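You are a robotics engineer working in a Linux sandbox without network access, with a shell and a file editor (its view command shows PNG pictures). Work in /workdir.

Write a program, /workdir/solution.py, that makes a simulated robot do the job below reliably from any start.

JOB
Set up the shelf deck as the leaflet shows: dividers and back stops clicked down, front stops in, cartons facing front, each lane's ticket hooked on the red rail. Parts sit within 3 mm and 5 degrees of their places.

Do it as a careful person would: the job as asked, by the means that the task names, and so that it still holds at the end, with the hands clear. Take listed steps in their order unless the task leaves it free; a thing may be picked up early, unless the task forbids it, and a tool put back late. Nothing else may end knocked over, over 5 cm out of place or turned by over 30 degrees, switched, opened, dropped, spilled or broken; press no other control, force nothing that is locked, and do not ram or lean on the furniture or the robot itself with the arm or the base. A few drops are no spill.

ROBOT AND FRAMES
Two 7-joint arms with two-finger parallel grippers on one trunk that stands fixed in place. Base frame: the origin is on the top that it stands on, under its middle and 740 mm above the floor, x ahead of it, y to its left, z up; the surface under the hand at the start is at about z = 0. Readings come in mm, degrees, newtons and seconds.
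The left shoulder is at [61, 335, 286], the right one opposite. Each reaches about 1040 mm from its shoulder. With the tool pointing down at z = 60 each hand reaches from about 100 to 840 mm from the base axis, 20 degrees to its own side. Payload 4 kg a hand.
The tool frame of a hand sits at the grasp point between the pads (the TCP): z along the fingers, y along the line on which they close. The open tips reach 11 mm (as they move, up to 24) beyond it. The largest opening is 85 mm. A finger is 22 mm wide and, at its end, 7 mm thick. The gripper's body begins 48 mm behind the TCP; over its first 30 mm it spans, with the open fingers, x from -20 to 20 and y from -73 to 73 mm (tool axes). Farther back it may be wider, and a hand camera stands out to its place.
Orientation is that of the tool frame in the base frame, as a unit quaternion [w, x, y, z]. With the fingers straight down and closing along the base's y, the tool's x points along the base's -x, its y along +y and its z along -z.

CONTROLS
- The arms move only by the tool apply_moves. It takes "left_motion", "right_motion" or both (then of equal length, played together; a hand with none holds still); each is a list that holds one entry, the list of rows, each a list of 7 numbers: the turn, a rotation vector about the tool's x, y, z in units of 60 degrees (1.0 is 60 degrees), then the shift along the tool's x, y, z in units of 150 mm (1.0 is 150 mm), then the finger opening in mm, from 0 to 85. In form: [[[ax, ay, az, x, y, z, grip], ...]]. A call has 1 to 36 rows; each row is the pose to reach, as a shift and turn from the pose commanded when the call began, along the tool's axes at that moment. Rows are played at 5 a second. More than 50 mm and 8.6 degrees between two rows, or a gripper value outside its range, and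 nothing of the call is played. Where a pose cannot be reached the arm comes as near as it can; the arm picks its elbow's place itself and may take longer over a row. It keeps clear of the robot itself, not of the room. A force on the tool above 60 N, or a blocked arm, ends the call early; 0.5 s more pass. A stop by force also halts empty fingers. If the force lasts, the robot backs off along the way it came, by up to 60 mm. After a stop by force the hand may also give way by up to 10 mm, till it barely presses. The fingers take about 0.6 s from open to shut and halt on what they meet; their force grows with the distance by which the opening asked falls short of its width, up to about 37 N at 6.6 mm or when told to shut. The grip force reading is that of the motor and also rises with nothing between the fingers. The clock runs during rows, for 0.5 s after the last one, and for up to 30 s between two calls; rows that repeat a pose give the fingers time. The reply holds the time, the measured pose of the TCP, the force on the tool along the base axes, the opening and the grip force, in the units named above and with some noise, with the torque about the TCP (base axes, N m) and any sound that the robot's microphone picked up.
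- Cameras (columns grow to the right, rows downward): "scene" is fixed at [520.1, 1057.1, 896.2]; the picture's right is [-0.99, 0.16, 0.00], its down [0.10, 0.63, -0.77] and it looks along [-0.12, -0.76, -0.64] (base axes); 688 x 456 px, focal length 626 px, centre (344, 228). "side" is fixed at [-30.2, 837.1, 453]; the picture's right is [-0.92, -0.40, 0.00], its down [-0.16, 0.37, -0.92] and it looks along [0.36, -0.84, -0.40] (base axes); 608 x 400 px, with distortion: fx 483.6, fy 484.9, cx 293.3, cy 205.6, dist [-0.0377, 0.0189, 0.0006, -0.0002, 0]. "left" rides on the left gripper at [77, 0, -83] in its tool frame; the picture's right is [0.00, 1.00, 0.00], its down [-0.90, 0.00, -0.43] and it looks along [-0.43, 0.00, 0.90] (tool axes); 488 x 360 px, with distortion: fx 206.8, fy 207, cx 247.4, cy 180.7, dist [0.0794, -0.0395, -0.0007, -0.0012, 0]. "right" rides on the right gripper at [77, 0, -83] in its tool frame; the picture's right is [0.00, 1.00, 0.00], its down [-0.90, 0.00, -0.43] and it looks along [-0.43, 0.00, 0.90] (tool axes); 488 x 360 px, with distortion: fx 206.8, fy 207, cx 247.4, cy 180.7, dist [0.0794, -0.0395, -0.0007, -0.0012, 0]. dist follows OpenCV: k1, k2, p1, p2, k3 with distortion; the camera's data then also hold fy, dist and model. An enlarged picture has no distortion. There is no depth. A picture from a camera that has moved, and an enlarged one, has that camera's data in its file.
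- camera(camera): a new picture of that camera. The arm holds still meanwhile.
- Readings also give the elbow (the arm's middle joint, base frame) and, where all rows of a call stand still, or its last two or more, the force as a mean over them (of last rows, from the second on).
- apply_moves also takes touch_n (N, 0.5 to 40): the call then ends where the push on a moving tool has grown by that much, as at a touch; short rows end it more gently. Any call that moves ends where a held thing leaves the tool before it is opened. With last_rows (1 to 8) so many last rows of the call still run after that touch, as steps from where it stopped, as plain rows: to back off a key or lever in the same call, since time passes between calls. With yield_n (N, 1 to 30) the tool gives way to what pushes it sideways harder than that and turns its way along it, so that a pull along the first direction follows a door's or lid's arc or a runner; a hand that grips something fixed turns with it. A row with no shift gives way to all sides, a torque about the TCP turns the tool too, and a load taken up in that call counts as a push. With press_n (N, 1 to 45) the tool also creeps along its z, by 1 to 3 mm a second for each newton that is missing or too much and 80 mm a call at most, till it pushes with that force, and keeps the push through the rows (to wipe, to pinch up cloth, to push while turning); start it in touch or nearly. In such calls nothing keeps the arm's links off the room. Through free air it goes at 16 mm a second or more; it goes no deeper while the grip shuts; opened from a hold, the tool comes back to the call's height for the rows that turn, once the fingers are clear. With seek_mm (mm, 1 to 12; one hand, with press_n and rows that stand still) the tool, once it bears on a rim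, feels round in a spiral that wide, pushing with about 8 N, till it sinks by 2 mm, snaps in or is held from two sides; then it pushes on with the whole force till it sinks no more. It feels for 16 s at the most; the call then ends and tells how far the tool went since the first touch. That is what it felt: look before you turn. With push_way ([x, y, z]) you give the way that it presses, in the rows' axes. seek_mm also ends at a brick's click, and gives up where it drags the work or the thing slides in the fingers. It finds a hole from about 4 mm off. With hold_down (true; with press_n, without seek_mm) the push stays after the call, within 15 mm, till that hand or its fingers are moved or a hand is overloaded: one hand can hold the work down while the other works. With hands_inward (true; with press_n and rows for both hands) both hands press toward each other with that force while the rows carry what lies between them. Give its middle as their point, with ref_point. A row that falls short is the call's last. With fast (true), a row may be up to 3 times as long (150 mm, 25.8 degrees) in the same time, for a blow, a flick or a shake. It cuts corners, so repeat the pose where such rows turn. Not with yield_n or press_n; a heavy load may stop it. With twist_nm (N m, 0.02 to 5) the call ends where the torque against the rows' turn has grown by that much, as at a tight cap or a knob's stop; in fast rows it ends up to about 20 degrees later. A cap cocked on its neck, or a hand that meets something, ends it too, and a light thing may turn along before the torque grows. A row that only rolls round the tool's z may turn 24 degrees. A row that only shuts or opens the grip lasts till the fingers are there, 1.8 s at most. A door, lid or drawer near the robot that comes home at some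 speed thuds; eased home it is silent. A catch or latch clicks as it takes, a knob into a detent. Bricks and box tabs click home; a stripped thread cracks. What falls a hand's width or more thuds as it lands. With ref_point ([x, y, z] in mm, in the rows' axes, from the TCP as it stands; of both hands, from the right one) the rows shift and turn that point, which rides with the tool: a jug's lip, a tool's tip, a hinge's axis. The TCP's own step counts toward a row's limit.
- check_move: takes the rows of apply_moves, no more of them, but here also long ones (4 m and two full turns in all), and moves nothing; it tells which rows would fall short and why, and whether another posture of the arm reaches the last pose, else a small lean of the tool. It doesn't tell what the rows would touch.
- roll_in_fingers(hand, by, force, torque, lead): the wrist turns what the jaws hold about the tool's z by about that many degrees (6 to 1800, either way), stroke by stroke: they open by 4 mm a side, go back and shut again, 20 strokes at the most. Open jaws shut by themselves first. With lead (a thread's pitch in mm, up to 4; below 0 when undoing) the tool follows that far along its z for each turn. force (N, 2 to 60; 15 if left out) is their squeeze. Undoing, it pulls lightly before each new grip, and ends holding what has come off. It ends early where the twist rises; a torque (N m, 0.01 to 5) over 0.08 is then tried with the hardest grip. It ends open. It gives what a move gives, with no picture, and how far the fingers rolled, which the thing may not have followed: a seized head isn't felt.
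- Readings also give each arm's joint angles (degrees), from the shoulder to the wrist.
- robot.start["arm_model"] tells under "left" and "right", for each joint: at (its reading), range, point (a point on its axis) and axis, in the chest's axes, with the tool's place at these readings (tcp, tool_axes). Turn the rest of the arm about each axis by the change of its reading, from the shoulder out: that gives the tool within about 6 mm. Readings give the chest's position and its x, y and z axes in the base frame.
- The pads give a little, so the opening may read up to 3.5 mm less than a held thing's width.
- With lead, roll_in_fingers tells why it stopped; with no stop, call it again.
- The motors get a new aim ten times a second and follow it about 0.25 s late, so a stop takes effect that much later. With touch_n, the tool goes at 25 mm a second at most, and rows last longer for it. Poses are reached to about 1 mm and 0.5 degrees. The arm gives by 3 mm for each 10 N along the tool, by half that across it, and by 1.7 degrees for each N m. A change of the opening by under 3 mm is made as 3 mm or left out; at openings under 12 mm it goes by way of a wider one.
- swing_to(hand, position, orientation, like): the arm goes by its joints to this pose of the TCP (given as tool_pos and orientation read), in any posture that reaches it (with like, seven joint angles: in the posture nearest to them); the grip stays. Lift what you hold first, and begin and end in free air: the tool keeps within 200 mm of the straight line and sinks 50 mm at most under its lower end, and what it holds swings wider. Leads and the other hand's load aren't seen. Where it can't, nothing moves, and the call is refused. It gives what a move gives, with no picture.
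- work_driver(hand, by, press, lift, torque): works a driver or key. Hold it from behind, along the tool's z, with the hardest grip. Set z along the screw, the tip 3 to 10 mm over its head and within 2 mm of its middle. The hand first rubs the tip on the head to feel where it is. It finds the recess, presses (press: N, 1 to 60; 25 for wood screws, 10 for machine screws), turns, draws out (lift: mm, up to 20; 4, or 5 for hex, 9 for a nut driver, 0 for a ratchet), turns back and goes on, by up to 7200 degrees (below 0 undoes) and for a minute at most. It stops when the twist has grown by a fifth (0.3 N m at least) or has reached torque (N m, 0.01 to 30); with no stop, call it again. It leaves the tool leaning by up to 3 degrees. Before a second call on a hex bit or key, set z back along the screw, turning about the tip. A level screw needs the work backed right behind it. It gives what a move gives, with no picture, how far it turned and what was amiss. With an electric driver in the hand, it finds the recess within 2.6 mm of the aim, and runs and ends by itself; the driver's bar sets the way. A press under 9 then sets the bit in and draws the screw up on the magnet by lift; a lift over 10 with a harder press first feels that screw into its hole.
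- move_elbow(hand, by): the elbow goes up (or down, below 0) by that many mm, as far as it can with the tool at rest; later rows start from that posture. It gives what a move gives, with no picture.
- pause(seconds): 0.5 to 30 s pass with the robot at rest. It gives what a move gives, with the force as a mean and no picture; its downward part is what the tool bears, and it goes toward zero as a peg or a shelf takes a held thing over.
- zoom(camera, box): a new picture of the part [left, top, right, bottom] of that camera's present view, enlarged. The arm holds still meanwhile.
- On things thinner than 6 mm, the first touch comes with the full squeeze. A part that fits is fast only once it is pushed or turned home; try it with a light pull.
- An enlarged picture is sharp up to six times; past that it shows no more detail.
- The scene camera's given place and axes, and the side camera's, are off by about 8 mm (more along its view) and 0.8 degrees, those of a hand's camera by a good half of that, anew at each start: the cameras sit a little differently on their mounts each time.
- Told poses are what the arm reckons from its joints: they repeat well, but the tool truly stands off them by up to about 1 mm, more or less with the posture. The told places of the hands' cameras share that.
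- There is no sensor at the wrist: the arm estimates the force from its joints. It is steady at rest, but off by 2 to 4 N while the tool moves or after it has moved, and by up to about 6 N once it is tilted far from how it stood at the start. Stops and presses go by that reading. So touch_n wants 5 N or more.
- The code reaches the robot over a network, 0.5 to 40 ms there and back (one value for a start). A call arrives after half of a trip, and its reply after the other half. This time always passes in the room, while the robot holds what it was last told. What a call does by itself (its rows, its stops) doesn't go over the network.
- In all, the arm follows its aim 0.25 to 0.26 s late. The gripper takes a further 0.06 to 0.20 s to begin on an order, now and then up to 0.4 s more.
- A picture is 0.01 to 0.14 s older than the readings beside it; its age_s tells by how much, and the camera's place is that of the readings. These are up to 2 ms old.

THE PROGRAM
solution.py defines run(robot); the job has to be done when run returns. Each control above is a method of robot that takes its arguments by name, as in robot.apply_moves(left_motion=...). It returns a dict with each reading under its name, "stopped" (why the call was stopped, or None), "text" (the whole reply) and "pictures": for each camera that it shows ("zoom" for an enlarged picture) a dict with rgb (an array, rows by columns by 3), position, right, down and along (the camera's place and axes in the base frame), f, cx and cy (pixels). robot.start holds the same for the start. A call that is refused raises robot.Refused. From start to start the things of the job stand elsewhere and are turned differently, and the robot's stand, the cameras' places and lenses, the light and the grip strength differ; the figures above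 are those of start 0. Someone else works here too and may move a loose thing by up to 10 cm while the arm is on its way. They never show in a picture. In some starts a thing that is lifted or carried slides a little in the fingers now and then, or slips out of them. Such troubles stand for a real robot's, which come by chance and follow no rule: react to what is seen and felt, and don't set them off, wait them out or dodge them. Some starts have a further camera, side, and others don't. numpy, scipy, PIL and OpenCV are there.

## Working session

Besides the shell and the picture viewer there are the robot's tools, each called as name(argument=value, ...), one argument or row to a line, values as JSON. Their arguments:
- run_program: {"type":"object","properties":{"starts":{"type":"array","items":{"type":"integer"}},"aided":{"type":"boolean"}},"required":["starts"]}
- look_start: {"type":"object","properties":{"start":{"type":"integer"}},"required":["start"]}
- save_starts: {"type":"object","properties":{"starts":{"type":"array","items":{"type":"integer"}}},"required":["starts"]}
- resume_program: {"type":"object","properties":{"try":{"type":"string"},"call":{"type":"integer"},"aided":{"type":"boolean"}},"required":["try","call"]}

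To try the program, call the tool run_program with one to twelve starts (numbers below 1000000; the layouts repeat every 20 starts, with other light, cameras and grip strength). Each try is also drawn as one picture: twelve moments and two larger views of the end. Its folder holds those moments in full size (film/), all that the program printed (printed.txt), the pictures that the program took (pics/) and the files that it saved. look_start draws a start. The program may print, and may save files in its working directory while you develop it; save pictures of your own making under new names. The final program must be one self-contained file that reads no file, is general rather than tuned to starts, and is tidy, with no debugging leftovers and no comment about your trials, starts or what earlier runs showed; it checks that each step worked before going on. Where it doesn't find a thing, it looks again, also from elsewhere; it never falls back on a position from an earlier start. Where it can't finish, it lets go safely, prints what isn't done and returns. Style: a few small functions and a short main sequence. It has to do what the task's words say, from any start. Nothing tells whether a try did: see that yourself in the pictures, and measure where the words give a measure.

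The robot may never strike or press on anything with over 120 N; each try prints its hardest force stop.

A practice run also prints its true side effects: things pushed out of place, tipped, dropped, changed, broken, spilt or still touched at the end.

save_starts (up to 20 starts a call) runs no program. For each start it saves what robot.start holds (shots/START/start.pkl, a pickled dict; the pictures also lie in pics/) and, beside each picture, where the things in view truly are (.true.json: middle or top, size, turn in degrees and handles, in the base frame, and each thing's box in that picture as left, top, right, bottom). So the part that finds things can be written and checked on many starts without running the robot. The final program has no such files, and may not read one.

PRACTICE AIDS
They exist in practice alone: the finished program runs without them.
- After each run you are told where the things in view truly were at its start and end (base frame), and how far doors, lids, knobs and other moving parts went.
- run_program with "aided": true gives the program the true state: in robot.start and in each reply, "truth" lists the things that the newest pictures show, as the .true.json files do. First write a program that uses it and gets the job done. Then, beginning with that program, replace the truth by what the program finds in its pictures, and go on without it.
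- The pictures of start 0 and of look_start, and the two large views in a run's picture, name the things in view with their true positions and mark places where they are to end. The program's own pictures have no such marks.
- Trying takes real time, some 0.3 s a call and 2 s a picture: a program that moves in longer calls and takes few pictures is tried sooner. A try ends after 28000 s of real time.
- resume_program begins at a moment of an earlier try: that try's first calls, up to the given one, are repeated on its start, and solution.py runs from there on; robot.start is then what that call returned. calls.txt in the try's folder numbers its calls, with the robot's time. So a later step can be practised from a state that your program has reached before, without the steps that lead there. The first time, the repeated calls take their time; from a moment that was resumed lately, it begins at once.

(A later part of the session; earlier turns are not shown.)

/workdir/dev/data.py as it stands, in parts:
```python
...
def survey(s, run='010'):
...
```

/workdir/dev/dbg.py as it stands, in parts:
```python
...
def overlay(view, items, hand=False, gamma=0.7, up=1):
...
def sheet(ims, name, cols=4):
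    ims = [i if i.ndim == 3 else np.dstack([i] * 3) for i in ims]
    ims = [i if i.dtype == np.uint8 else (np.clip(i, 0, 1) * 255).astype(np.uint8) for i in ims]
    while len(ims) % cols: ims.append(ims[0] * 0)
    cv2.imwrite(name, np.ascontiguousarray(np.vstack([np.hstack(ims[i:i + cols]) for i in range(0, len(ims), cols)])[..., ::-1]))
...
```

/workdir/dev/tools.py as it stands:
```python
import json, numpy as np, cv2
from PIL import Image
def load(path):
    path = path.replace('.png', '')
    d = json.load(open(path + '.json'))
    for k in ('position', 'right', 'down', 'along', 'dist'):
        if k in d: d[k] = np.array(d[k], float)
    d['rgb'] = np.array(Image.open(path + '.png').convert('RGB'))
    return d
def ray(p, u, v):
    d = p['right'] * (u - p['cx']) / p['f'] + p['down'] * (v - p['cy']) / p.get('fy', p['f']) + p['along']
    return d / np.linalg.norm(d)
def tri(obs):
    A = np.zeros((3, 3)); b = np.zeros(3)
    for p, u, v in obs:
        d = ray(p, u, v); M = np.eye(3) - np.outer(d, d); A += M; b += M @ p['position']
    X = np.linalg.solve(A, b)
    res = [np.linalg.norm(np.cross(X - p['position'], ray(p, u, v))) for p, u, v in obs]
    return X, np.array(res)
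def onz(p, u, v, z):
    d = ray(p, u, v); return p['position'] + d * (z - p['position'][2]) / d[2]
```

```bash
cd /workdir; cat dev/src/00*.py dev/src/10_geometry.py dev/src/20_shapes.py
```

```text
import functools

import cv2
import numpy as np
from scipy.optimize import least_squares
from scipy.spatial import ConvexHull
from scipy.spatial.transform import Rotation


# ---------------------------------------------------------------- geometry (mm, degrees)

def pose(x=0.0, y=0.0, z=0.0, yaw=0.0, pitch=0.0, roll=0.0):
    T = np.eye(4)
    T[:3, :3] = Rotation.from_euler("xyz", [roll, pitch, yaw], degrees=True).as_matrix()
    T[:3, 3] = x, y, z
    return T


def twist(v):
    """The pose of a shift v[:3] and a rotation vector v[3:]."""
    T = np.eye(4)
    T[:3, :3] = Rotation.from_rotvec(np.radians(v[3:6])).as_matrix()
    T[:3, 3] = v[:3]
    return T


def untwist(T):
    return np.r_[T[:3, 3], np.degrees(Rotation.from_matrix(T[:3, :3]).as_rotvec())]


def inverse(T):
    return np.linalg.inv(T)


def apply(T, points):
    return np.asarray(points, float) @ T[:3, :3].T + T[:3, 3]


def heading(T):
    return np.degrees(np.arctan2(T[1, 0], T[0, 0]))


def offset(A, B):
    """Distance and angle between two poses."""
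    v = untwist(inverse(A) @ B)
    return np.linalg.norm(v[:3]), np.linalg.norm(v[3:])


def raised(T, by):
    return pose(z=by) @ T


def box(x0, x1, y0, y1, z0, z1):
    return np.array([[x, y, z] for x in (x0, x1) for y in (y0, y1) for z in (z0, z1)], float)


def plate(half_outline, axis, a, b):
    """A plate from a to b along an axis, its outline mirrored about the upright middle line."""
    return np.array([np.insert([s * u, z], axis, t) for u, z in half_outline for s in (-1, 1) for t in (a, b)], float)


def hole(x, y, z, half_x, half_y):
    return np.array([[x + a * half_x, y + b * half_y, z] for a, b in ((-1, -1), (1, -1), (1, 1), (-1, 1))], float)


class Shape:
    """Convex solids and the rims of holes, with points sampled along their edges."""

    def __init__(self, solids, rims=(), step=3.0):
        self.solids, self.planes = solids, []
        self.corners = np.vstack(solids)
        self.half = np.ptp(self.corners, axis=0) / 2
        self.middle = self.corners.min(0) + self.half
        edges = []
        for corners in solids:
            hull = ConvexHull(corners)
            normals = hull.equations[:, :3]
            self.planes.append(np.unique(hull.equations.round(5), axis=0))
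            for i, k in np.ndindex(hull.neighbors.shape):
                j = hull.neighbors[i, k]
                if j > i and normals[i] @ normals[j] < 0.999:
                    edges.append((*corners[np.delete(hull.simplices[i], k)], normals[i], normals[j]))
        for rim in rims:
            normal = np.cross(rim[1] - rim[0], rim[2] - rim[1])
            normal /= np.linalg.norm(normal)
            edges += [(a, b, normal, normal) for a, b in zip(rim, np.roll(rim, -1, axis=0))]
        samples = []
        for a, b, n1, n2 in edges:
            length = np.linalg.norm(b - a)
            count = int(np.clip(length / step, 1, 30))
            samples += [(a + (b - a) * (k + 0.5) / count, (b - a) / length, n1, n2) for k in range(count)]
        samples = np.array(samples)
        open_air = self.distance(samples[:, 0] + 0.3 * (samples[:, 2] + samples[:, 3])) > 0
        self.points, self.tangents, self.n1, self.n2 = samples[open_air].transpose(1, 0, 2)
        self.frame = np.vstack([self.corners, self.points])

    def distance(self, points):
        """A lower bound of each point's distance to the solids, negative inside them."""
        return np.min([(points @ p[:, :3].T + p[:, 3]).max(axis=-1) for p in self.planes], axis=0)

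    def nearest(self, points, limit):
        """The least distance of some points to the solids, if under a limit."""
        near = (np.abs(points - self.middle) < self.half + limit).all(1)
        return min(limit, self.distance(points[near]).min()) if near.any() else limit

    def hides(self, points, eye, margin=-0.05):
        """Which points have a solid between themselves and the eye."""
        rays = eye - points
        hidden = np.zeros(len(points), bool)
        for p in self.planes:
            slope = rays @ p[:, :3].T
            t = (margin - points @ p[:, :3].T - p[:, 3]) / np.where(np.abs(slope) < 1e-9, 1e-9, slope)
            enter = np.where(slope < 0, t, 0).max(axis=1).clip(0)
            leave = np.where(slope < 0, 1, t).min(axis=1).clip(None, 1)
            hidden |= leave > enter
        return hidden

    def probes(self):
        """Points inside the shape, beginning near its middle, and points a little way outside it."""
        random = np.random.default_rng(0)
        points = random.uniform(self.corners.min(0) - 14, self.corners.max(0) + 14, (60000, 3))
        distance = self.distance(points)
        inside, outside = points[distance < -0.5][:60], points[(distance > 7) & (distance < 14)][:60]
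        return inside[np.linalg.norm(inside - inside.mean(0), axis=1).argsort()], outside

    def seen_from(self, eye):
        rays = eye - self.points
        rays /= np.linalg.norm(rays, axis=1, keepdims=True)
        facing = np.maximum((rays * self.n1).sum(1), (rays * self.n2).sum(1)) > 0.05
        return facing & ~self.hides(self.points, eye)



def gap_between(shape, T, bodies, limit):
    """The least distance, if under a limit, from a shape at a pose to bodies, each a shape and its pose."""
    for other, U in bodies:
        M = inverse(U) @ T
        if np.linalg.norm(apply(M, shape.middle) - other.middle) < np.linalg.norm(shape.half) + np.linalg.norm(other.half) + limit:
            limit = shape.nearest(apply(inverse(M), other.frame), other.nearest(apply(M, shape.frame), max(limit, 0)))
            if limit <= 0:
                return 0.0
    return limit


def resting_poses(shape):
    """The ways in which a shape can lie on a top."""
    hull, areas = ConvexHull(shape.corners), {}
    for corners, plane in zip(shape.corners[hull.simplices], hull.equations.round(3)):
        areas[tuple(plane)] = areas.get(tuple(plane), 0) + np.linalg.norm(np.cross(*(corners[1:] - corners[0]))) / 2
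    rests = []
    for plane in (plane for plane, area in areas.items() if area > 0.04 * hull.area):
        rests.append(pose(z=-plane[3]))
        rests[-1][:3, :3] = Rotation.align_vectors([[0, 0, -1]], [plane[:3]])[0].as_matrix()
    return rests

# ---------------------------------------------------------------- the things of the job
# Every part's frame has x toward the shelf's back, y to the left and z up from its underside.

DECK_TOP = 34.0
LANES = (64.0, 0.0, -64.0)
DIVIDER_LINES = (96.0, 32.0, -32.0, -96.0)

DECK = Shape(
    [box(-83.2, 86.8, -112, 112, 0, DECK_TOP), box(-85.9, -83.2, -112, 112, 0, DECK_TOP + 12)]
    + [box(x - 3.8, x + 3.8, y - 2.8, y + 2.8, DECK_TOP, DECK_TOP + 7.6) for x in (-69, 69) for y in DIVIDER_LINES]
    + [box(24.4, 39.6, y - 3.6, y + 3.6, DECK_TOP, DECK_TOP + 7.6) for y in LANES],
    [hole(-62.1, y, DECK_TOP, 1.9, 22.5) for y in LANES])
DIVIDER = Shape(
    [plate([(77, 1), (77, 43), (72.5, 53.3), (62, 58)], 1, -1.5, 1.5)]
    + [box(x - 8, x + 8, -7, 7, 0, 9) for x in (-69, 69)], step=2.0)
BACK_STOP = Shape(
    [plate([(14, 0), (21, 16), (21, 68), (15, 74)], 0, -20, -16), box(-16, 22, -14, 14, 0, 9)],
    [hole(0, 0, 9, 8.6, 4.65), hole(0, 0, 0, 8.6, 4.65)[::-1]], step=2.0)
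FRONT_STOP = Shape([plate([(22, 0), (22, 42), (18, 46)], 0, -1.5, 1.5)], step=1.5)
CARTON = Shape([box(-17, 17, -28, 28, 0, 100)])
TICKET = Shape([box(-4.5, -2.2, -24, 24, 0, 22), box(-4.5, 4.3, -24, 24, 22, 38), box(2, 4.3, -24, 24, 11, 22)], step=2.0)
SLOT_RACK = Shape([box(-22, 22, -115, 115, 0, 16)], [hole(0, y, 16, 1.9, 23) for y in (-78, 0, 78)], step=5.0)
HOOK_RACK = Shape([box(-20, 20, -115, 115, 0, 12), box(-1, 1, -115, 115, 12, 42)], step=5.0)
LEAFLET_FACE = pose(pitch=30.2)
LEAFLET = Shape([apply(LEAFLET_FACE, box(0, 2, -213, 213, 0, 305))],
                [apply(LEAFLET_FACE @ pose(pitch=-90), hole(141, 0, 0, *half)) for half in ((133, 68), (44.3, 203))], step=10.0)

# Mean and spread of each colour, as View.tints gives it.
COLOURS = {"pink": [(0.1, 0.3, -0.22), (0.5, 0.13, 0.08)], "green": [(0.0, 0.08, 0.29), (0.5, 0.11, 0.1)],
           "blue": [(0.0, -0.45, 0.01), (0.5, 0.16, 0.07)], "grey": [(0.05, 0.1, 0.01), (0.4, 0.032, 0.035)],
           "black": [(-0.85, 0.09, 0.0), (0.38, 0.09, 0.06)], "wood": [(0.0, 0.68, 0.06), (0.5, 0.17, 0.08)],
           "paper": [(0.4, 0.14, 0.02), (0.2, 0.06, 0.05)]}


def tip_reach(gap):
    """How far the finger tips stand beyond the TCP."""
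    return np.sqrt(57.5 ** 2 - (gap / 2 - 5.5) ** 2) - 33.3


@functools.lru_cache(maxsize=None)
def hand_shape(gap, whole=True):
    """The gripper in the tool frame; the whole hand also has its camera and the wrist."""
    y, tip = gap / 2, tip_reach(gap)
    elbow = np.interp(gap, [0, 50, 85], [57, 62, 63]), np.interp(gap, [0, 85], [-65, -90])

    def link(half_x, outline):
        return [np.array([[x, s * u, z] for u, z in outline for x in (-half_x, half_x)]) for s in (-1, 1)]

    def drum(radius, z0, z1):
        return np.array([[radius * np.cos(a), radius * np.sin(a), z] for a in np.arange(8) * np.pi / 4 for z in (z0, z1)])

    return Shape(
        link(11, [(y, tip), (y + 7, tip), (y + 8, tip - 38), (y, tip - 38)])
        + link(8, [(y + 7, tip - 14), (y + 15, tip - 36), (y + 32, tip - 49), (y + 2, tip - 50)])
        + link(19.5, [(y + 2, tip - 44), (y + 8, tip - 39), (y + 14, tip - 44), (19, -78), (7, -78)])
        + link(14, [(y + 22, tip - 46), (y + 31, tip - 48), (elbow[0] + 7, elbow[1]), (elbow[0] + 5, elbow[1] - 8), (30, -90)])
        + [box(-20, 20, -30, 30, -78, -48), box(-23, 23, -38, 38, -100, -78), drum(42, -150, -100)]
        + whole * [drum(48, -330, -150), box(60, 101, -16, 16, -117, -81), box(-62, 75, -21, 21, -124, -83),
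                   box(20, 83, -47, 47, -170, -139)], step=7.0)cat: 'dev/src/00*.py': No such file or directory
```

```bash
cd /workdir; cat dev/src/30_vision.py dev/src/35_search.py
```

```text
# ---------------------------------------------------------------- pictures

def camera_pose(picture):
    T = pose(*picture["position"])
    T[:3, :3] = Rotation.from_matrix(np.c_[picture["right"], picture["down"], picture["along"]]).as_matrix()
    return T


class View:
    """A picture without distortion, and the camera that took it."""

    def __init__(self, picture, arm):
        self.f, self.centre = picture["f"], np.array([picture["cx"], picture["cy"]]) - 0.5
        self.rgb = np.ascontiguousarray(picture["rgb"])
        self.valid = np.ones(self.rgb.shape[:2], np.uint8)
        if "dist" in picture:
            K = np.array([[self.f, 0, self.centre[0]], [0, self.f, self.centre[1]], [0, 0, 1]])
            lens = K.copy()
            lens[1, 1] = picture["fy"]
            maps = cv2.initUndistortRectifyMap(lens, np.array(picture["dist"]), None, K, self.rgb.shape[1::-1], cv2.CV_32FC1)
            self.rgb = cv2.remap(self.rgb, *maps, cv2.INTER_CUBIC, borderMode=cv2.BORDER_REPLICATE)
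            self.valid = cv2.remap(self.valid, *maps, cv2.INTER_NEAREST)
        self.valid = cv2.erode(self.valid, np.ones((7, 7)), borderValue=0)
        self.log = cv2.GaussianBlur(np.log(self.rgb.astype(np.float32) + 15), (0, 0), 0.8)
        self.told, self.edge_maps = camera_pose(picture), {}
        self.arm, self.tool, self.hand = arm, arm.tool, hand_shape(round(arm.gap), whole=False)

    @property
    def camera(self):
        return self.told @ self.arm.mount

    def project(self, points, camera=None):
        q = apply(inverse(self.camera if camera is None else camera), points)
        return self.f * q[..., :2] / np.maximum(q[..., 2:], 1.0) + self.centre

    def scale(self, point):
        """Pixels per mm at a point."""
        return self.f / max(apply(inverse(self.camera), point)[2], 20.0)

    def lookup(self, image, points):
        """The values of a map of this picture at some points; the border's for those beyond it."""
        u, v = np.rint(self.project(points)).astype(int).T
        return image[v.clip(0, image.shape[0] - 1), u.clip(0, image.shape[1] - 1)]

    def shows(self, points, others=()):
        """Which points lie in the picture and are hidden neither by the hand nor by other things."""
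        ok = self.lookup(self.valid, points) > 0
        for shape, T, margin in [(self.hand, self.tool, 0.5)] + [(s, T, -0.05) for s, T in others]:
            back = inverse(T)
            ok &= ~shape.hides(apply(back, points), apply(back, self.camera[:3, 3]), margin)
        return ok

    def free(self):
        """The pixels that the hand leaves free."""
        u, v = np.meshgrid(*(np.arange(2, n, 4) for n in self.valid.shape[::-1]))
        rays = np.c_[(np.c_[u.ravel(), v.ravel()] - self.centre) / self.f, np.ones(u.size)]
        free = self.shows(apply(self.camera, 500 * rays)).reshape(u.shape).astype(np.float32)
        return cv2.resize(cv2.erode(free, np.ones((3, 3))), self.valid.shape[::-1])

    def tints(self):
        """Brightness, red against blue and green against both, each measured from the table's."""
        tints = self.log @ np.float32([[1 / 3, 1, -0.5], [1 / 3, 0, 1], [1 / 3, -1, -0.5]])
        spots = spread_over(np.arange(100, 650, 15), np.arange(-500, 560, 15), [0])[:, :3, 3]
        table = self.lookup(tints, spots[self.shows(spots)])
        return tints - np.float32([np.percentile(table[:, 0], 35), *np.median(table[:, 1:], axis=0)])

    def likeness(self, colour):
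        mean, spread = np.float32(COLOURS[colour])
        return np.exp(-0.125 * (((self.tints - mean) / spread) ** 2).sum(2) ** 2)


class Edges:
    """For the visible edge points of a shape at a pose, the edges found beside them in a view."""

    def __init__(self, shape, T, view, reach, others=()):
        points = apply(T, shape.points)
        use = shape.seen_from(apply(inverse(T), view.camera[:3, 3])) & view.shows(points, others)
        self.view, self.count, self.scale = view, use.sum(), view.scale(points.mean(0))
        self.points, self.normals, self.found = np.zeros((0, 3)), np.zeros((0, 2)), np.zeros((0, 2))
        if not self.count:
            return
        uv = view.project(points[use])
        along = view.project(apply(T, shape.points + 0.01 * shape.tangents)[use]) - uv
        along /= np.linalg.norm(along, axis=1, keepdims=True) + 1e-12
        across = along[:, ::-1] * [-1, 1]
        radius = max(2.0, reach * self.scale)
        s = np.arange(-int(2 * radius) - 2, int(2 * radius) + 3) / 2
        lines = [(uv[:, None] + e * along[:, None] + s[:, None] * across[:, None]).astype(np.float32) for e in (-1.5, 0, 1.5)]
        profile = np.mean([cv2.remap(view.log, xy, None, cv2.INTER_LINEAR, borderMode=cv2.BORDER_REPLICATE) for xy in lines], 0)
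        g = 2 * np.sqrt((np.gradient(profile, axis=1) ** 2).mean(2))
        peak = (g[:, 1:-1] >= g[:, :-2]) & (g[:, 1:-1] >= g[:, 2:]) & (g[:, 1:-1] > 0.012)
        merit = peak * np.sqrt(g[:, 1:-1]) * np.exp(-(s[1:-1] / radius) ** 2)
        i, k = np.arange(len(uv)), merit.argmax(1) + 1
        before, at, after = g[i, k - 1], g[i, k], g[i, k + 1]
        shift = s[k] + 0.25 * (before - after) / np.minimum(before - 2 * at + after, -1e-9)
        hit = merit.max(1) > 0
        self.points, self.normals, self.found = shape.points[use][hit], across[hit], (uv + shift[:, None] * across)[hit]

    def errors(self, T, camera=None):
        """How far, in mm, the shape's edges at pose T miss the found ones."""
        uv = self.view.project(apply(T, self.points), camera)
        return ((uv - self.found) * self.normals).sum(1) / self.scale


def solve(errors, sigma, spread):
    """Robust least squares for small corrections whose expected sizes are sigma (0: fixed)."""
    sigma = np.array(sigma, float)
    free = np.flatnonzero(sigma)
    x = np.zeros(len(sigma))
    for _ in range(4):
        e = errors(x)
        J = np.array([errors(x + 0.01 * np.eye(len(x))[k]) - e for k in free]).T / 0.01
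        w = 1 / (1 + (e / spread) ** 2) / spread ** 2 / 4
        prior = np.diag(sigma[free] ** -2.0)
        x[free] -= np.linalg.solve(J.T * w @ J + prior, J.T * w @ e + prior @ x[free])
    return x


def fit(shape, T, views, sigma, reach=3.0, others=(), pivot=None):
    """Pull a shape onto the edges in the views. Its pose may change along and about the pivot's axes.

    Returns the pose and the share of its visible edge points that have an edge on them."""
    pivot = T if pivot is None else pivot
    start = inverse(pivot) @ T
    x = np.zeros(6)
    for r in [reach * 0.7 ** k for k in range(12) if reach * 0.7 ** k > 0.7] + [0.7, 0.7]:
        edges = [Edges(shape, T, view, r, others) for view in views]
        if sum(len(e.points) for e in edges) < 8:
            return T, 0.0
        spread = max(r / 4, 0.4 / max(e.scale for e in edges))
        x = x + solve(lambda d: np.concatenate([e.errors(pivot @ twist(x + d) @ start) for e in edges]), sigma, spread)
        T = pivot @ twist(x) @ start
    hits = sum((np.abs(e.errors(T)) < max(0.5, 1.0 / e.scale)).sum() for e in edges)
    return T, hits / sum(e.count for e in edges)


def edge_maps(view, tolerance):
    """For eight directions, how clearly an edge of that direction passes within tolerance pixels."""
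    gx, gy = (cv2.Sobel(view.log, cv2.CV_32F, *order, scale=1 / 8) for order in ((1, 0), (0, 1)))
    xx, yy, xy = (cv2.blur((a * b).mean(2), (3, 3)) for a, b in ((gx, gx), (gy, gy), (gx, gy)))
    strength = np.clip((np.hypot(xx - yy, 2 * xy) ** 0.5 - 0.008) / 0.03, 0, 1)
    angle = 0.5 * np.arctan2(2 * xy, xx - yy)
    disc = cv2.getStructuringElement(cv2.MORPH_ELLIPSE, (2 * int(tolerance / 2) + 1,) * 2)
    maps = [cv2.dilate(strength * np.square(np.square(np.square(np.sin(angle - k * np.pi / 8)))), disc) for k in range(8)]
    return np.dstack([cv2.GaussianBlur(m, (0, 0), max(tolerance / 3, 0.5)) for m in maps]).astype(np.float16)


def edge_scores(shape, poses, view, tolerance, count=100):
    """How well the edges in a view bear out each of many poses of a shape, from 0 to 1."""
    pixels = round(tolerance * view.scale(poses[:, :3, 3].mean(0)))
    if pixels not in view.edge_maps:
        view.edge_maps[pixels] = edge_maps(view, pixels)
    maps = view.edge_maps[pixels]
    pick = np.linspace(0, len(shape.points) - 1, count).astype(int)
    points, tangents, n1, n2 = (a[pick].astype(np.float32) for a in (shape.points, shape.tangents, shape.n1, shape.n2))
    h, w = view.valid.shape
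    scores = []
    for M in np.array_split((inverse(view.camera) @ poses).astype(np.float32), len(poses) // 4000 + 1):
        turn = M[:, :3, :3].transpose(0, 2, 1)
        q, d = points @ turn + M[:, None, :3, 3], tangents @ turn
        facing = np.minimum((n1 @ turn * q).sum(2), (n2 @ turn * q).sum(2)) < 0
        xy = q[..., :2] / np.maximum(q[..., 2:], 1)
        along = d[..., :2] - xy * d[..., 2:]
        k = np.rint(np.arctan2(along[..., 1], along[..., 0]) * 8 / np.pi).astype(int) % 8
        u, v = np.rint(view.f * xy + view.centre).astype(int).transpose(2, 0, 1)
        inside = (u >= 0) & (u < w) & (v >= 0) & (v < h)
        value = np.where(inside, maps[v * inside, u * inside, k], 0.15)
        scores.append((value * facing).sum(1) / np.maximum(facing.sum(1), 1))
    return np.concatenate(scores)


def spread_over(xs, ys, yaws, rest=np.eye(4)):
    """All poses with these places and turns on the top, for one way of resting on it."""
    poses = np.repeat(np.array([pose(yaw=a) @ rest for a in yaws])[None], len(xs) * len(ys), axis=0)
    poses[:, :, :2, 3] += np.stack(np.meshgrid(xs, ys), -1).reshape(-1, 1, 2)
    return poses.reshape(-1, 4, 4)
ON_TOP = (5, 5, 0, 0, 0, 5)


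def colour_volume(views, colour, low, size, step):
    """For a grid of points, the share of the views that show a colour there."""
    volume = np.zeros((size[2], size[1], size[0], 2), np.float32)
    for view in views:
        image = np.dstack([view.likeness(colour) * view.free, view.free])
        K = np.array([[view.f, 0, view.centre[0]], [0, view.f, view.centre[1]], [0, 0, 1]])
        P = K @ (inverse(view.camera) @ pose(*low))[:3] * [step, step, step, 1]
        for k, layer in enumerate(volume):
            layer += cv2.warpPerspective(image, np.c_[P[:, :2], P[:, 3] + k * P[:, 2]], tuple(size[:2]), flags=cv2.WARP_INVERSE_MAP | 1)
    return (volume[..., 0] / np.maximum(volume[..., 1], 2.5)).T


def colour_guesses(shape, colour, views, area, rests, known, step=4.0):
    """The poses at which a shape fills a patch of a colour best. Rests are its ways of lying on the top."""
    inside, outside = shape.probes
    rim = np.ceil(np.linalg.norm(outside - inside[0], axis=1).max() / step).astype(int) + 1
    low = np.array([area[0], area[2], 0]) - step * np.array([rim, rim, 0])
    top = max(apply(rest, outside)[:, 2].max() for rest in rests)
    size = np.array([area[1] - area[0] + 2 * rim * step, area[3] - area[2] + 2 * rim * step, top + 2 * step]) / step
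    volume = colour_volume(views, colour, low, size.astype(int), step)
    poses, scores = [], []
    for rest in rests:
        layer = round(apply(rest, inside[0])[2] / step)
        cells = np.argwhere(volume[rim:-rim, rim:-rim, layer] > 0.4) + rim
        cells = np.c_[cells, np.full(len(cells), layer)]
        for other, T in known:
            cells = cells[other.distance(apply(inverse(T), low + step * cells)) > 0]
        for yaw in range(0, 360, 4) if len(cells) else ():
            T = pose(yaw=yaw) @ rest
            T[:2, 3] -= apply(T, inside[0])[:2]
            shares = []
            for probes in (inside, outside):
                x, y, z = np.rint(apply(T, probes) / step).astype(int).T
                shares.append(volume[cells[:, :1] + x[z >= 0], cells[:, 1:2] + y[z >= 0], z[z >= 0]].mean(1))
            score = shares[0] - 0.7 * shares[1]
            for k in score.argsort()[-150:]:
                poses.append(T + np.outer([*(low + step * cells[k])[:2], 0, 0], [0, 0, 0, 1]))
                scores.append(score[k])
    return np.reshape(poses, (-1, 4, 4)), np.array(scores)


def best_views(shape, T, views, count):
    points = apply(T, shape.probes[0])
    return sorted(views, key=lambda view: -view.lookup(view.free, points).mean() ** 2 / np.linalg.norm(view.camera[:3, 3] - points[0]))[:count]


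def edge_guesses(shape, views, area, rests, yaws, step):
    """Poses all over an area, with how well the edges in the views bear them out."""
    poses = np.vstack([spread_over(np.arange(*area[:2], step), np.arange(*area[2:], step), yaws, rest) for rest in rests])
    return poses, np.mean([edge_scores(shape, poses, view, step) for view in views], axis=0)


def candidates(shape, poses, scores, views, count, known=(), sigma=ON_TOP, reach=4):
    """Of many guesses, the one that fits best at each of the likeliest places, with its merit; the best come first."""
    middles, scores, found = poses[:, :3] @ [*shape.middle, 1], scores.copy(), []
    while len(found) < count and len(scores) and scores.max() > 0.15:
        distances = np.linalg.norm(middles - middles[scores.argmax()], axis=1)
        near = np.flatnonzero(distances < 22)
        near = near[scores[near].argsort()[-1500:]]
        close = best_views(shape, poses[near[-1]], views, 5)
        edges = np.mean([edge_scores(shape, poses[near], view, reach) for view in close[:4]], axis=0)
        k = near[(scores[near] * edges ** 2).argmax()]
        T, quality = fit(shape, poses[k], close, sigma, reach, known, pose(*middles[k]))
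        found.append((quality * np.sqrt(max(scores[k], 0)), T))
        scores[distances < 16] = 0
    return sorted(found, key=lambda f: -f[0])


def print_match(faces, T, views, others):
    """How well pale marks on a thing's faces, each given as points and which of them are marked, show in the views."""
    total = 0.0
    for points, normal, marked in faces:
        points = apply(T, points)
        for view in views:
            ray = view.camera[:3, 3] - points.mean(0)
            facing = T[:3, :3] @ normal @ ray / np.linalg.norm(ray)
            seen = view.shows(points, others) if facing > 0.15 else np.zeros(len(points), bool)
            if min((seen & marked).sum(), (seen & ~marked).sum()) > 10:
                tint = view.lookup(view.log, points[seen])
                tint -= tint.mean(1, keepdims=True)
                odd = np.linalg.norm(tint - np.median(tint[~marked[seen]], axis=0), axis=1)
                total += facing * seen.mean() * np.corrcoef(odd, marked[seen])[0, 1]
    return total
```

```bash
cd /workdir; cat dev/src/40_arm.py; cat dev/dbg.py dev/data.py dev/t4.py
```

```text
# ---------------------------------------------------------------- arms

DOWN = pose(pitch=180)
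UPPER_ARM, FOREARM, WRIST = 421.0, 314.0, 310.0


class Failed(Exception):
    """A step did not work."""


def lean_and_turn(T):
    """A tool's lean from straight down, as a rotation vector, and its turn about its own axis."""
    axis = np.cross([0, 0, -1], T[:3, 2])
    lean = np.degrees(np.arctan2(np.linalg.norm(axis), -T[2, 2])) * axis / (np.linalg.norm(axis) + 1e-12)
    return lean, heading(twist(np.r_[0, 0, 0, -lean]) @ T @ DOWN)


class Arm:
    def __init__(self, robot, name):
        self.robot, self.name, self.side = robot, name, 1 if name == "left" else -1
        self.shoulder = np.add(robot.start["chest position"], robot.start["arm_model"][name]["point"][1])
        self.read(robot.start)
        self.grip, self.mount, self.lens = 85.0, np.eye(4), robot.start["pictures"][name]
        self.eye = inverse(self.tool) @ camera_pose(self.lens)

    def read(self, reply):
        self.tool = pose(*reply[self.name + "_tool_pos"])
        self.tool[:3, :3] = Rotation.from_quat(np.roll(reply[self.name + "_orientation"], -1)).as_matrix()
        self.gap, self.force = reply[self.name + "_finger_gap"], np.array(reply[self.name + "_ft_force"])
        self.joints = reply[self.name + "_joint angles"]
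        return reply

    def posture(self, T):
        """With the elbow up: the wrist's distance from the shoulder, its bend, and its roll from mid-range."""
        reach = apply(T, [0, 0, -WRIST]) - self.shoulder
        distance = np.linalg.norm(reach)
        out = reach / distance
        up = np.array([0, 0, 1]) - out * out[2]
        cosine = np.clip((distance ** 2 + FOREARM ** 2 - UPPER_ARM ** 2) / (2 * distance * FOREARM), -1, 1)
        x, y, z = (cosine * out - np.sqrt(1 - cosine ** 2) * up / np.linalg.norm(up)) @ T[:3, :3]
        return distance, np.degrees(np.arccos(np.clip(z, -1, 1))), np.degrees(np.arctan2(y, x))

    def can_hold(self, T):
        distance, bend, roll = self.posture(T)
        return 255 < distance < 715 and 12 < bend < 112 and abs(roll) < 165

    def line(self, A, B, step=35.0):
        """Poses from A to B. The tool turns the way round that keeps the wrist off its stop."""
        (lean0, turn0), (lean1, turn1) = lean_and_turn(A), lean_and_turn(B)
        options = []
        for turn in (turn1 - turn0) % 360 - np.array([0, 360]):
            shift, angle = B[:3, 3] - A[:3, 3], abs(turn) + np.linalg.norm(lean1 - lean0)
            count = int(max(np.linalg.norm(shift) / step, angle / 7.5)) + 1
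            poses = [twist(np.r_[A[:3, 3] + t * shift, lean0 + t * (lean1 - lean0)]) @ pose(yaw=turn0 + t * turn) @ DOWN
                     for t in np.arange(count + 1) / count]
            rolls = np.unwrap([self.posture(T)[2] for T in poses], period=360)
            options.append((abs(turn) > 20 and abs(rolls[-1]) > 180, abs(turn), poses[1:]))
        return min(options, key=lambda option: option[:2])[2]

    def motion(self, poses):
        scale = np.array([150, 150, 150, 60, 60, 60])
        rows = [[*np.roll(untwist(inverse(self.tool) @ T) / scale, 3).tolist(), float(self.grip)] for T in poses]
        return {self.name + "_motion": [rows]}

    def play(self, poses, **options):
        """Move through poses, in as many calls as they need. Returns the last reply."""
        for k in range(0, len(poses), 20):
            rows = poses[k:k + 20]
            reply = self.read(self.robot.apply_moves(**self.motion(rows + rows[-1:]), **options))
            if reply["stopped"] or offset(self.tool, rows[-1])[0] > 12:
                break
        return reply

    def move(self, target, step=35.0, **options):
        return self.play(self.line(self.tool, target, step), **options)

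    def viewpoint(self, point, azimuth, tilt, distance):
        """The tool's pose for a look at a point, tilted from straight down toward an azimuth."""
        return pose(*point, yaw=azimuth) @ pose(pitch=-tilt) @ pose(yaw=90, roll=180) @ pose(z=-distance) @ inverse(self.eye)

    def look(self, points=None, margin=0.0):
        """A whole picture, or one enlarged to some points with a margin in mm."""
        if points is None:
            return View(self.robot.camera(camera=self.name)["pictures"][self.name], self)
        lens, size = self.lens, np.array(self.lens["rgb"].shape[1::-1])
        q = apply(inverse(self.tool @ self.eye @ self.mount), points)
        q[:, 2] = np.maximum(q[:, 2], np.maximum(np.hypot(q[:, 0], q[:, 1]) / 1.5, 20))
        K = np.array([[lens["f"], 0, lens["cx"]], [0, lens.get("fy", lens["f"]), lens["cy"]], [0, 0, 1]])
        uv = cv2.projectPoints(q, np.zeros(3), np.zeros(3), K, np.array(lens.get("dist", [0.0] * 5)))[0].reshape(-1, 2)
        low, high = uv.min(0).clip(0, size), uv.max(0).clip(0, size)
        half = size / 2 * np.clip(((high - low + 2 * margin * lens["f"] / q[:, 2].mean()) / size).max(), 1 / 6, 1)
        middle = np.clip((low + high) / 2, half, size - half)
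        reply = self.robot.zoom(camera=self.name, box=[int(v) for v in (*(middle - half), *(middle + half))])
        return View(reply["pictures"]["zoom"], self)
"""Offline helpers: load the program's parts and its pictures."""
import glob, json, os, sys, time, pickle
os.environ['OMP_NUM_THREADS'] = '1'; os.environ['OPENBLAS_NUM_THREADS'] = '1'
for f in sorted(glob.glob('/workdir/dev/src/*.py')):
    exec(compile(open(f).read(), f, 'exec'))
from tools import load
np.set_printoptions(precision=2, suppress=True, linewidth=170)
TOOL_CAM = np.eye(4); TOOL_CAM[:3, :3] = Rotation.from_matrix(np.c_[[0, 1, 0], [-0.9022, 0, -0.4313], [-0.4313, 0, 0.9022]]).as_matrix(); TOOL_CAM[:3, 3] = [76.6, 0, -83.5]
class FakeArm:
    def __init__(s, mount=None, gap=85): s.mount = np.eye(4) if mount is None else mount; s.gap = gap; s.tool = np.eye(4)
def vload(path, arm):
    p = load(path); T = np.eye(4); T[:3, :3] = Rotation.from_matrix(np.c_[p['right'], p['down'], p['along']]).as_matrix(); T[:3, 3] = p['position']
    arm.tool = T @ inverse(TOOL_CAM)
    return View(p, arm)
def overlay(view, items, hand=False, gamma=0.7, up=1):
    im = np.ascontiguousarray((255 * (view.rgb / 255.) ** gamma).astype(np.uint8))
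    if up != 1: im = cv2.resize(im, None, fx=up, fy=up, interpolation=cv2.INTER_CUBIC)
    if hand: items = list(items) + [(view.hand, view.tool, (0, 255, 255))]
    for it in items:
        shape, T = it[:2]; col = it[2] if len(it) > 2 else (255, 255, 0)
        ok = shape.seen_from(apply(inverse(T), view.camera[:3, 3]))
        for u, v in np.rint((view.project(apply(T, shape.points[ok])) + .5) * up - .5).astype(int):
            if 0 <= u < im.shape[1] and 0 <= v < im.shape[0]: im[v, u] = col
    return im
def sheet(ims, name, cols=4):
    ims = [i if i.ndim == 3 else np.dstack([i] * 3) for i in ims]
    ims = [i if i.dtype == np.uint8 else (np.clip(i, 0, 1) * 255).astype(np.uint8) for i in ims]
    while len(ims) % cols: ims.append(ims[0] * 0)
    cv2.imwrite(name, np.ascontiguousarray(np.vstack([np.hstack(ims[i:i + cols]) for i in range(0, len(ims), cols)])[..., ::-1]))
def xyz(T): return np.r_[T[:3, 3], Rotation.from_matrix(T[:3, :3]).as_euler('xyz', degrees=True)[::-1]]
def truth(s):
    T = {}
    for f in glob.glob(f'/workdir/shots/{s % 20}/pics/*.true.json'):
        for t in json.load(open(f))['things']: T[(t['name'], tuple(t['centre']))] = t
    return list(T.values())
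def oldmount(m):
    M = np.eye(4); M[:3, 3] = m[:3]; M[:3, :3] = Rotation.from_rotvec(np.radians(m[3:])).as_matrix().T; return M
"""Load a survey run, calibrated."""
import sys; sys.path.insert(0,'/workdir/dev')
from dbg import *
import t4, io, contextlib, re
def survey(s, run='010'):
    d=f'/workdir/runs/{run}_start{s}'
    fs=[f for f in sorted(glob.glob(d+'/pics/*.png')) if '/000_' not in f]
    arms={'left':FakeArm(),'right':FakeArm()}; whole={'left':[],'right':[]}; zooms={'left':[],'right':[]}
    for f in fs:
        n=f.split('_')[-1][:-4]
        if n!='zoom': cur=n; whole[n].append(vload(f,arms[n]))
        else: zooms[cur].append(vload(f,arms[cur]))
    cache=f'/workdir/view/cal_{run}_{s}.pkl'
    if not os.path.exists(cache):
        x=[float(v) for v in re.search(r'deck \[(.*?)\]',open(d+'/printed.txt').read()).group(1).split()]
        with contextlib.redirect_stdout(io.StringIO()):
            D=[t4.calib(arms[n],zooms[n][:4],pose(x[0],x[1])) for n in arms]
        pickle.dump((D,[a.mount for a in arms.values()]),open(cache,'wb'))
    D,M=pickle.load(open(cache,'rb'))
    for a,m in zip(arms.values(),M): a.mount=m
    return D,whole,zooms
STARTS=[0,2,4,5,6,7,8,9,10]
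if __name__=='__main__':
    for s in STARTS:
        D,w,z=survey(s); print(s,xyz(D[0]),xyz(D[1]),untwist(w['left'][0].arm.mount),untwist(w['right'][0].arm.mount))
import sys; sys.path.insert(0,'dev')
from dbg import *
def around(T, radius, step, turn=0, turn_step=4):
    d=np.arange(-radius,radius+0.1,step)
    return spread_over(T[0,3]+d,T[1,3]+d,heading(T)+np.arange(-turn,turn+0.1,turn_step))
def calib(arm, views, deck):
    edges=[]
    for v in views:
        P=around(deck,20,4)
        T=P[edge_scores(DECK,P,v,4).argmax()]
        T,q=fit(DECK,T,[v],[10,10,10,1,1,1],6)
        edges.append(Edges(DECK,T,v,0.7))
        print('  view',round(q,2),xyz(T),edges[-1].errors(T).std().round(2))
    def errors(x):
        return np.concatenate([e.errors(deck@twist(x[6:]),e.view.told@twist(x[:6])) for e in edges])
    sigma=np.array([6,6,6,.6,.6,.6,20,20,.3,.05,.05,3])
    x=np.zeros(12)
    for spread in (10,2,.3):
        x=x+solve(lambda d: errors(x+d),sigma,spread)
    print('mount',x[:6],'deck',xyz(deck@twist(x[6:])),'rms',[e.errors(deck@twist(x[6:]),e.view.told@twist(x[:6])).std().round(2) for e in edges])
    arm.mount=twist(x[:6]); return deck@twist(x[6:])
if __name__=='__main__':
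    fs=sorted(glob.glob('runs/009_start3/pics/*_zoom.png'))
    for name,f in (('l',fs[:4]),('r',fs[4:])):
        arm=FakeArm(); V=[vload(p,arm) for p in f]
        t=time.time(); D=calib(arm,V,pose(300,71)); print(time.time()-t)
        for v in V: T,q=fit(DECK,D,[v],[1,1,1,.2,.2,.2],1.5); print(xyz(T),q)
```

View /workdir/start0/pics/000_scene.png

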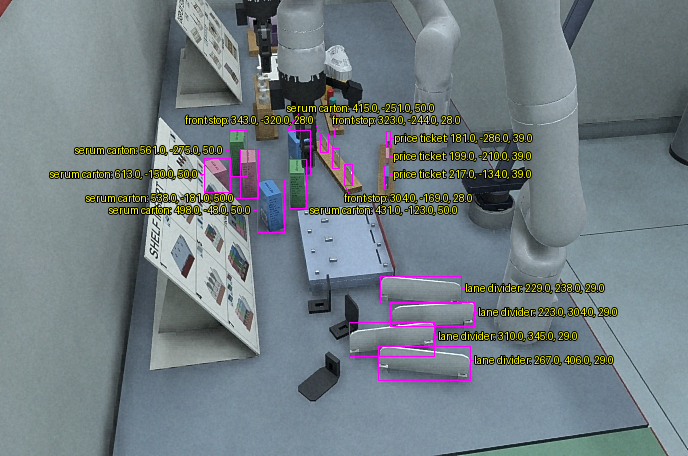

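```bash
cd /workdir; cat dev/t8.py dev/t10.py dev/ex6.py; ls runs/010_start0 runs/010_start0/pics | head -80; cat dev/tools.py | head -40
```

```text
import sys; sys.path.insert(0,'dev')
from data import *
from types import SimpleNamespace as NS
def rest(shape,**k):
    T=pose(**k); T[2,3]-=apply(T,shape.corners)[:,2].min(); return T
ims=[]
for s in map(int,sys.argv[1:]):
    D,w,z=survey(s); V=w['left'][:6]+w['right']; deck=D[0]
    known=[NS(shape=DECK,pose=deck)]
    x,y=deck[:2,3]; area=(x-300,x+340,y-480,y+480)
    tr=truth(s); items=[]
    for name,shape,colour,rests,n in [('leaf',LEAFLET,'paper',[np.eye(4)],1),('hook',HOOK_RACK,'wood',[np.eye(4)],1),('slot',SLOT_RACK,'wood',[np.eye(4)],1),('pink',CARTON,'pink',[np.eye(4)],2),('green',CARTON,'green',[np.eye(4)],2),('blue',CARTON,'blue',[np.eye(4)],2),
        ('div',DIVIDER,'grey',[np.eye(4)],4),('back',BACK_STOP,'black',[np.eye(4),rest(BACK_STOP,pitch=-90)],3)]:
        t=time.time(); G=colour_guesses(shape,colour,V,area,rests,known); t1=time.time()-t
        out=[(q,q,0,T) for q,T in candidates(shape,*G,V,2*n+3)]; keep=[]
        for r in out:
            c=apply(r[3],shape.probes[0].mean(0))
            if all(np.linalg.norm(c-apply(k[3],shape.probes[0].mean(0)))>25 for k in keep): keep.append(r)
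        txt=''
        for i,r in enumerate(keep[:n+1]):
            e=min(np.linalg.norm(r[3][:2,3]-t['centre'][:2]) for t in tr)
            txt+=(' ||' if i==n else '')+' %.2f'%r[1]+('(%.1f)'%e if e<9 else '')
            if i<n: items.append((shape,r[3],(255,255,0))); known.append(NS(shape=shape,pose=r[3]))
        print(name,'[%.0fs]'%(time.time()-t),txt,end='  ')
    print(); ims+=[overlay(v,items) for v in (w['left'][2],w['left'][4],w['right'][1],w['right'][3])]
sheet(ims,'view/a.png')
import sys; sys.path.insert(0,'dev')
from data import *
for sh in (DIVIDER,BACK_STOP,FRONT_STOP,CARTON,TICKET): print([xyz(r)[2:].round().tolist() for r in resting_poses(sh)])
ims=[]
for s in STARTS[:8]:
    D,w,z=survey(s); deck=D[0]; x,y=deck[:2,3]; t=time.time()
    V=[w['left'][i] for i in (0,1,3)]
    G=edge_guesses(LEAFLET,V,(x+120,x+330,y-250,y+250),[np.eye(4)],range(-25,26,3),10)
    C=candidates(LEAFLET,*G,w['left'][:6]+w['right'],3,sigma=(10,10,0,0,0,3),reach=10)
    print(s,[(round(q,2),xyz(T)[[0,1,3]].round(1).tolist()) for q,T in C],round(time.time()-t,1))
    ims.append(overlay(z['left'][-1],[(LEAFLET,C[0][1],(255,0,0))]))
sheet(ims,'view/a.png')
import pickle, time


def run(robot):
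    np.set_printoptions(precision=1, suppress=True, linewidth=200)
    arms = Arm(robot, "left"), Arm(robot, "right")
    L, R = arms

    def go(arm, T):
        t = time.time()
        r = arm.move(T)
        print(arm.name, T[:3, 3], "off", np.array(offset(arm.tool, T)), "post", np.array(arm.posture(T)), arm.joints, r["stopped"], round(time.time() - t, 1))

    def at(x, y, z, yaw):
        return pose(x, y, z, yaw) @ DOWN

    go(R, at(400, -330, 320, -60))
    go(L, at(330, 120, 300, 0))
    v = L.look()
    P = spread_over(np.arange(150, 520, 8), np.arange(-100, 400, 8), np.arange(-20, 21, 4))
    sc = edge_scores(DECK, P, v, 8)
    deck, q = max((fit(DECK, T, [v], [10, 10, 10, 1, 1, 5], 8) for T in peaks(P, sc, 2, 30)), key=lambda r: r[1])
    deck = pose(*deck[:2, 3], 0, heading(deck))
    print("deck", deck[:3, 3], heading(deck), q)
    pts = apply(deck, DECK.corners)
    L.look(pts, 15)
    for x, y, z, yaw, zoom in [(60, -30, 220, 90, 1), (20, 130, 280, 180, 1), (-20, 0, 220, 270, 1), (10, 330, 280, 250, 0), (30, 290, 280, 100, 0)]:
        go(L, deck @ at(x, y, z, yaw)); L.look()
        if zoom: L.look(pts, 25)
    go(L, at(330, 420, 320, 90))
    for x, y, z, yaw, zoom in [(100, -300, 300, -40, 0), (0, -130, 280, -10, 1), (-20, 0, 220, -90, 1), (150, -220, 300, -90, 0), (-70, -240, 300, -160, 0),
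                               (20, -130, 280, 180, 1), (60, -30, 220, 90, 1), (70, -340, 300, 110, 0)]:
        go(R, deck @ at(x, y, z, yaw)); R.look()
        if zoom: R.look(pts, 25)
    r = R.read(robot.move_elbow(hand="right", by=150))
    print(r["text"])
    go(R, at(400, -330, 320, -90))
    go(L, L.viewpoint(apply(deck, [300, 0, 130]), 5, 62, 480))
    L.look()
    L.look([apply(deck, [300, 0, 130])], 200)
runs/010_start0:
calls.txt
film
film.png
pics
printed.txt
solution.py

runs/010_start0/pics:
000_left.json
000_left.png
000_right.json
000_right.png
000_scene.json
000_scene.png
000_side.json
000_side.png
003_left.json
003_left.png
004_zoom.json
004_zoom.png
007_left.json
007_left.png
008_zoom.json
008_zoom.png
010_left.json
010_left.png
011_zoom.json
011_zoom.png
014_left.json
014_left.png
015_zoom.json
015_zoom.png
017_left.json
017_left.png
021_left.json
021_left.png
024_right.json
024_right.png
027_right.json
027_right.png
028_zoom.json
028_zoom.png
030_right.json
030_right.png
031_zoom.json
031_zoom.png
034_right.json
034_right.png
036_right.json
036_right.png
038_right.json
038_right.png
039_zoom.json
039_zoom.png
042_right.json
042_right.png
043_zoom.json
043_zoom.png
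045_right.json
045_right.png
052_left.json
052_left.png
053_zoom.json
053_zoom.png
import json, numpy as np, cv2
from PIL import Image
def load(path):
    path = path.replace('.png', '')
    d = json.load(open(path + '.json'))
    for k in ('position', 'right', 'down', 'along', 'dist'):
        if k in d: d[k] = np.array(d[k], float)
    d['rgb'] = np.array(Image.open(path + '.png').convert('RGB'))
    return d
def ray(p, u, v):
    d = p['right'] * (u - p['cx']) / p['f'] + p['down'] * (v - p['cy']) / p.get('fy', p['f']) + p['along']
    return d / np.linalg.norm(d)
def tri(obs):
    A = np.zeros((3, 3)); b = np.zeros(3)
    for p, u, v in obs:
        d = ray(p, u, v); M = np.eye(3) - np.outer(d, d); A += M; b += M @ p['position']
    X = np.linalg.solve(A, b)
    res = [np.linalg.norm(np.cross(X - p['position'], ray(p, u, v))) for p, u, v in obs]
    return X, np.array(res)
def onz(p, u, v, z):
    d = ray(p, u, v); return p['position'] + d * (z - p['position'][2]) / d[2]
```

```bash
cd /workdir; cat dev/mont.py; python3 - <<'E'
import sys; sys.path.insert(0,'dev')
from data import *
D,w,z=survey(4)
sheet([overlay(v,[]) for v in w['left'][:6]+w['right']+[w['left'][-1],z['left'][-1]]],'view/a.png',4)
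E
cat runs/010_start0/calls.txt | tail -5
```

```text
import sys
from PIL import Image
# usage: mont.py out cols [rot180] files...
out, cols = sys.argv[1], int(sys.argv[2])
files = sys.argv[3:]
rot = False; sc = 1
while files[0].startswith('-'):
    if files[0] == '-r': rot = True
    if files[0].startswith('-s'): sc = float(files[0][2:])
    files = files[1:]
ims = [Image.open(f).convert('RGB') for f in files]
if rot: ims = [i.rotate(180) for i in ims]
if sc != 1: ims = [i.resize((int(i.width*sc), int(i.height*sc)), Image.LANCZOS) for i in ims]
w = max(i.width for i in ims); h = max(i.height for i in ims)
W = Image.new('RGB', (w*cols, h*((len(ims)+cols-1)//cols)))
for k, i in enumerate(ims): W.paste(i, ((k % cols)*w, (k//cols)*h))
W.save(out)
41 49.4 s apply_moves
42 50.5 s apply_moves
43 54.7 s apply_moves
44 54.7 s camera
45 54.7 s zoom
```

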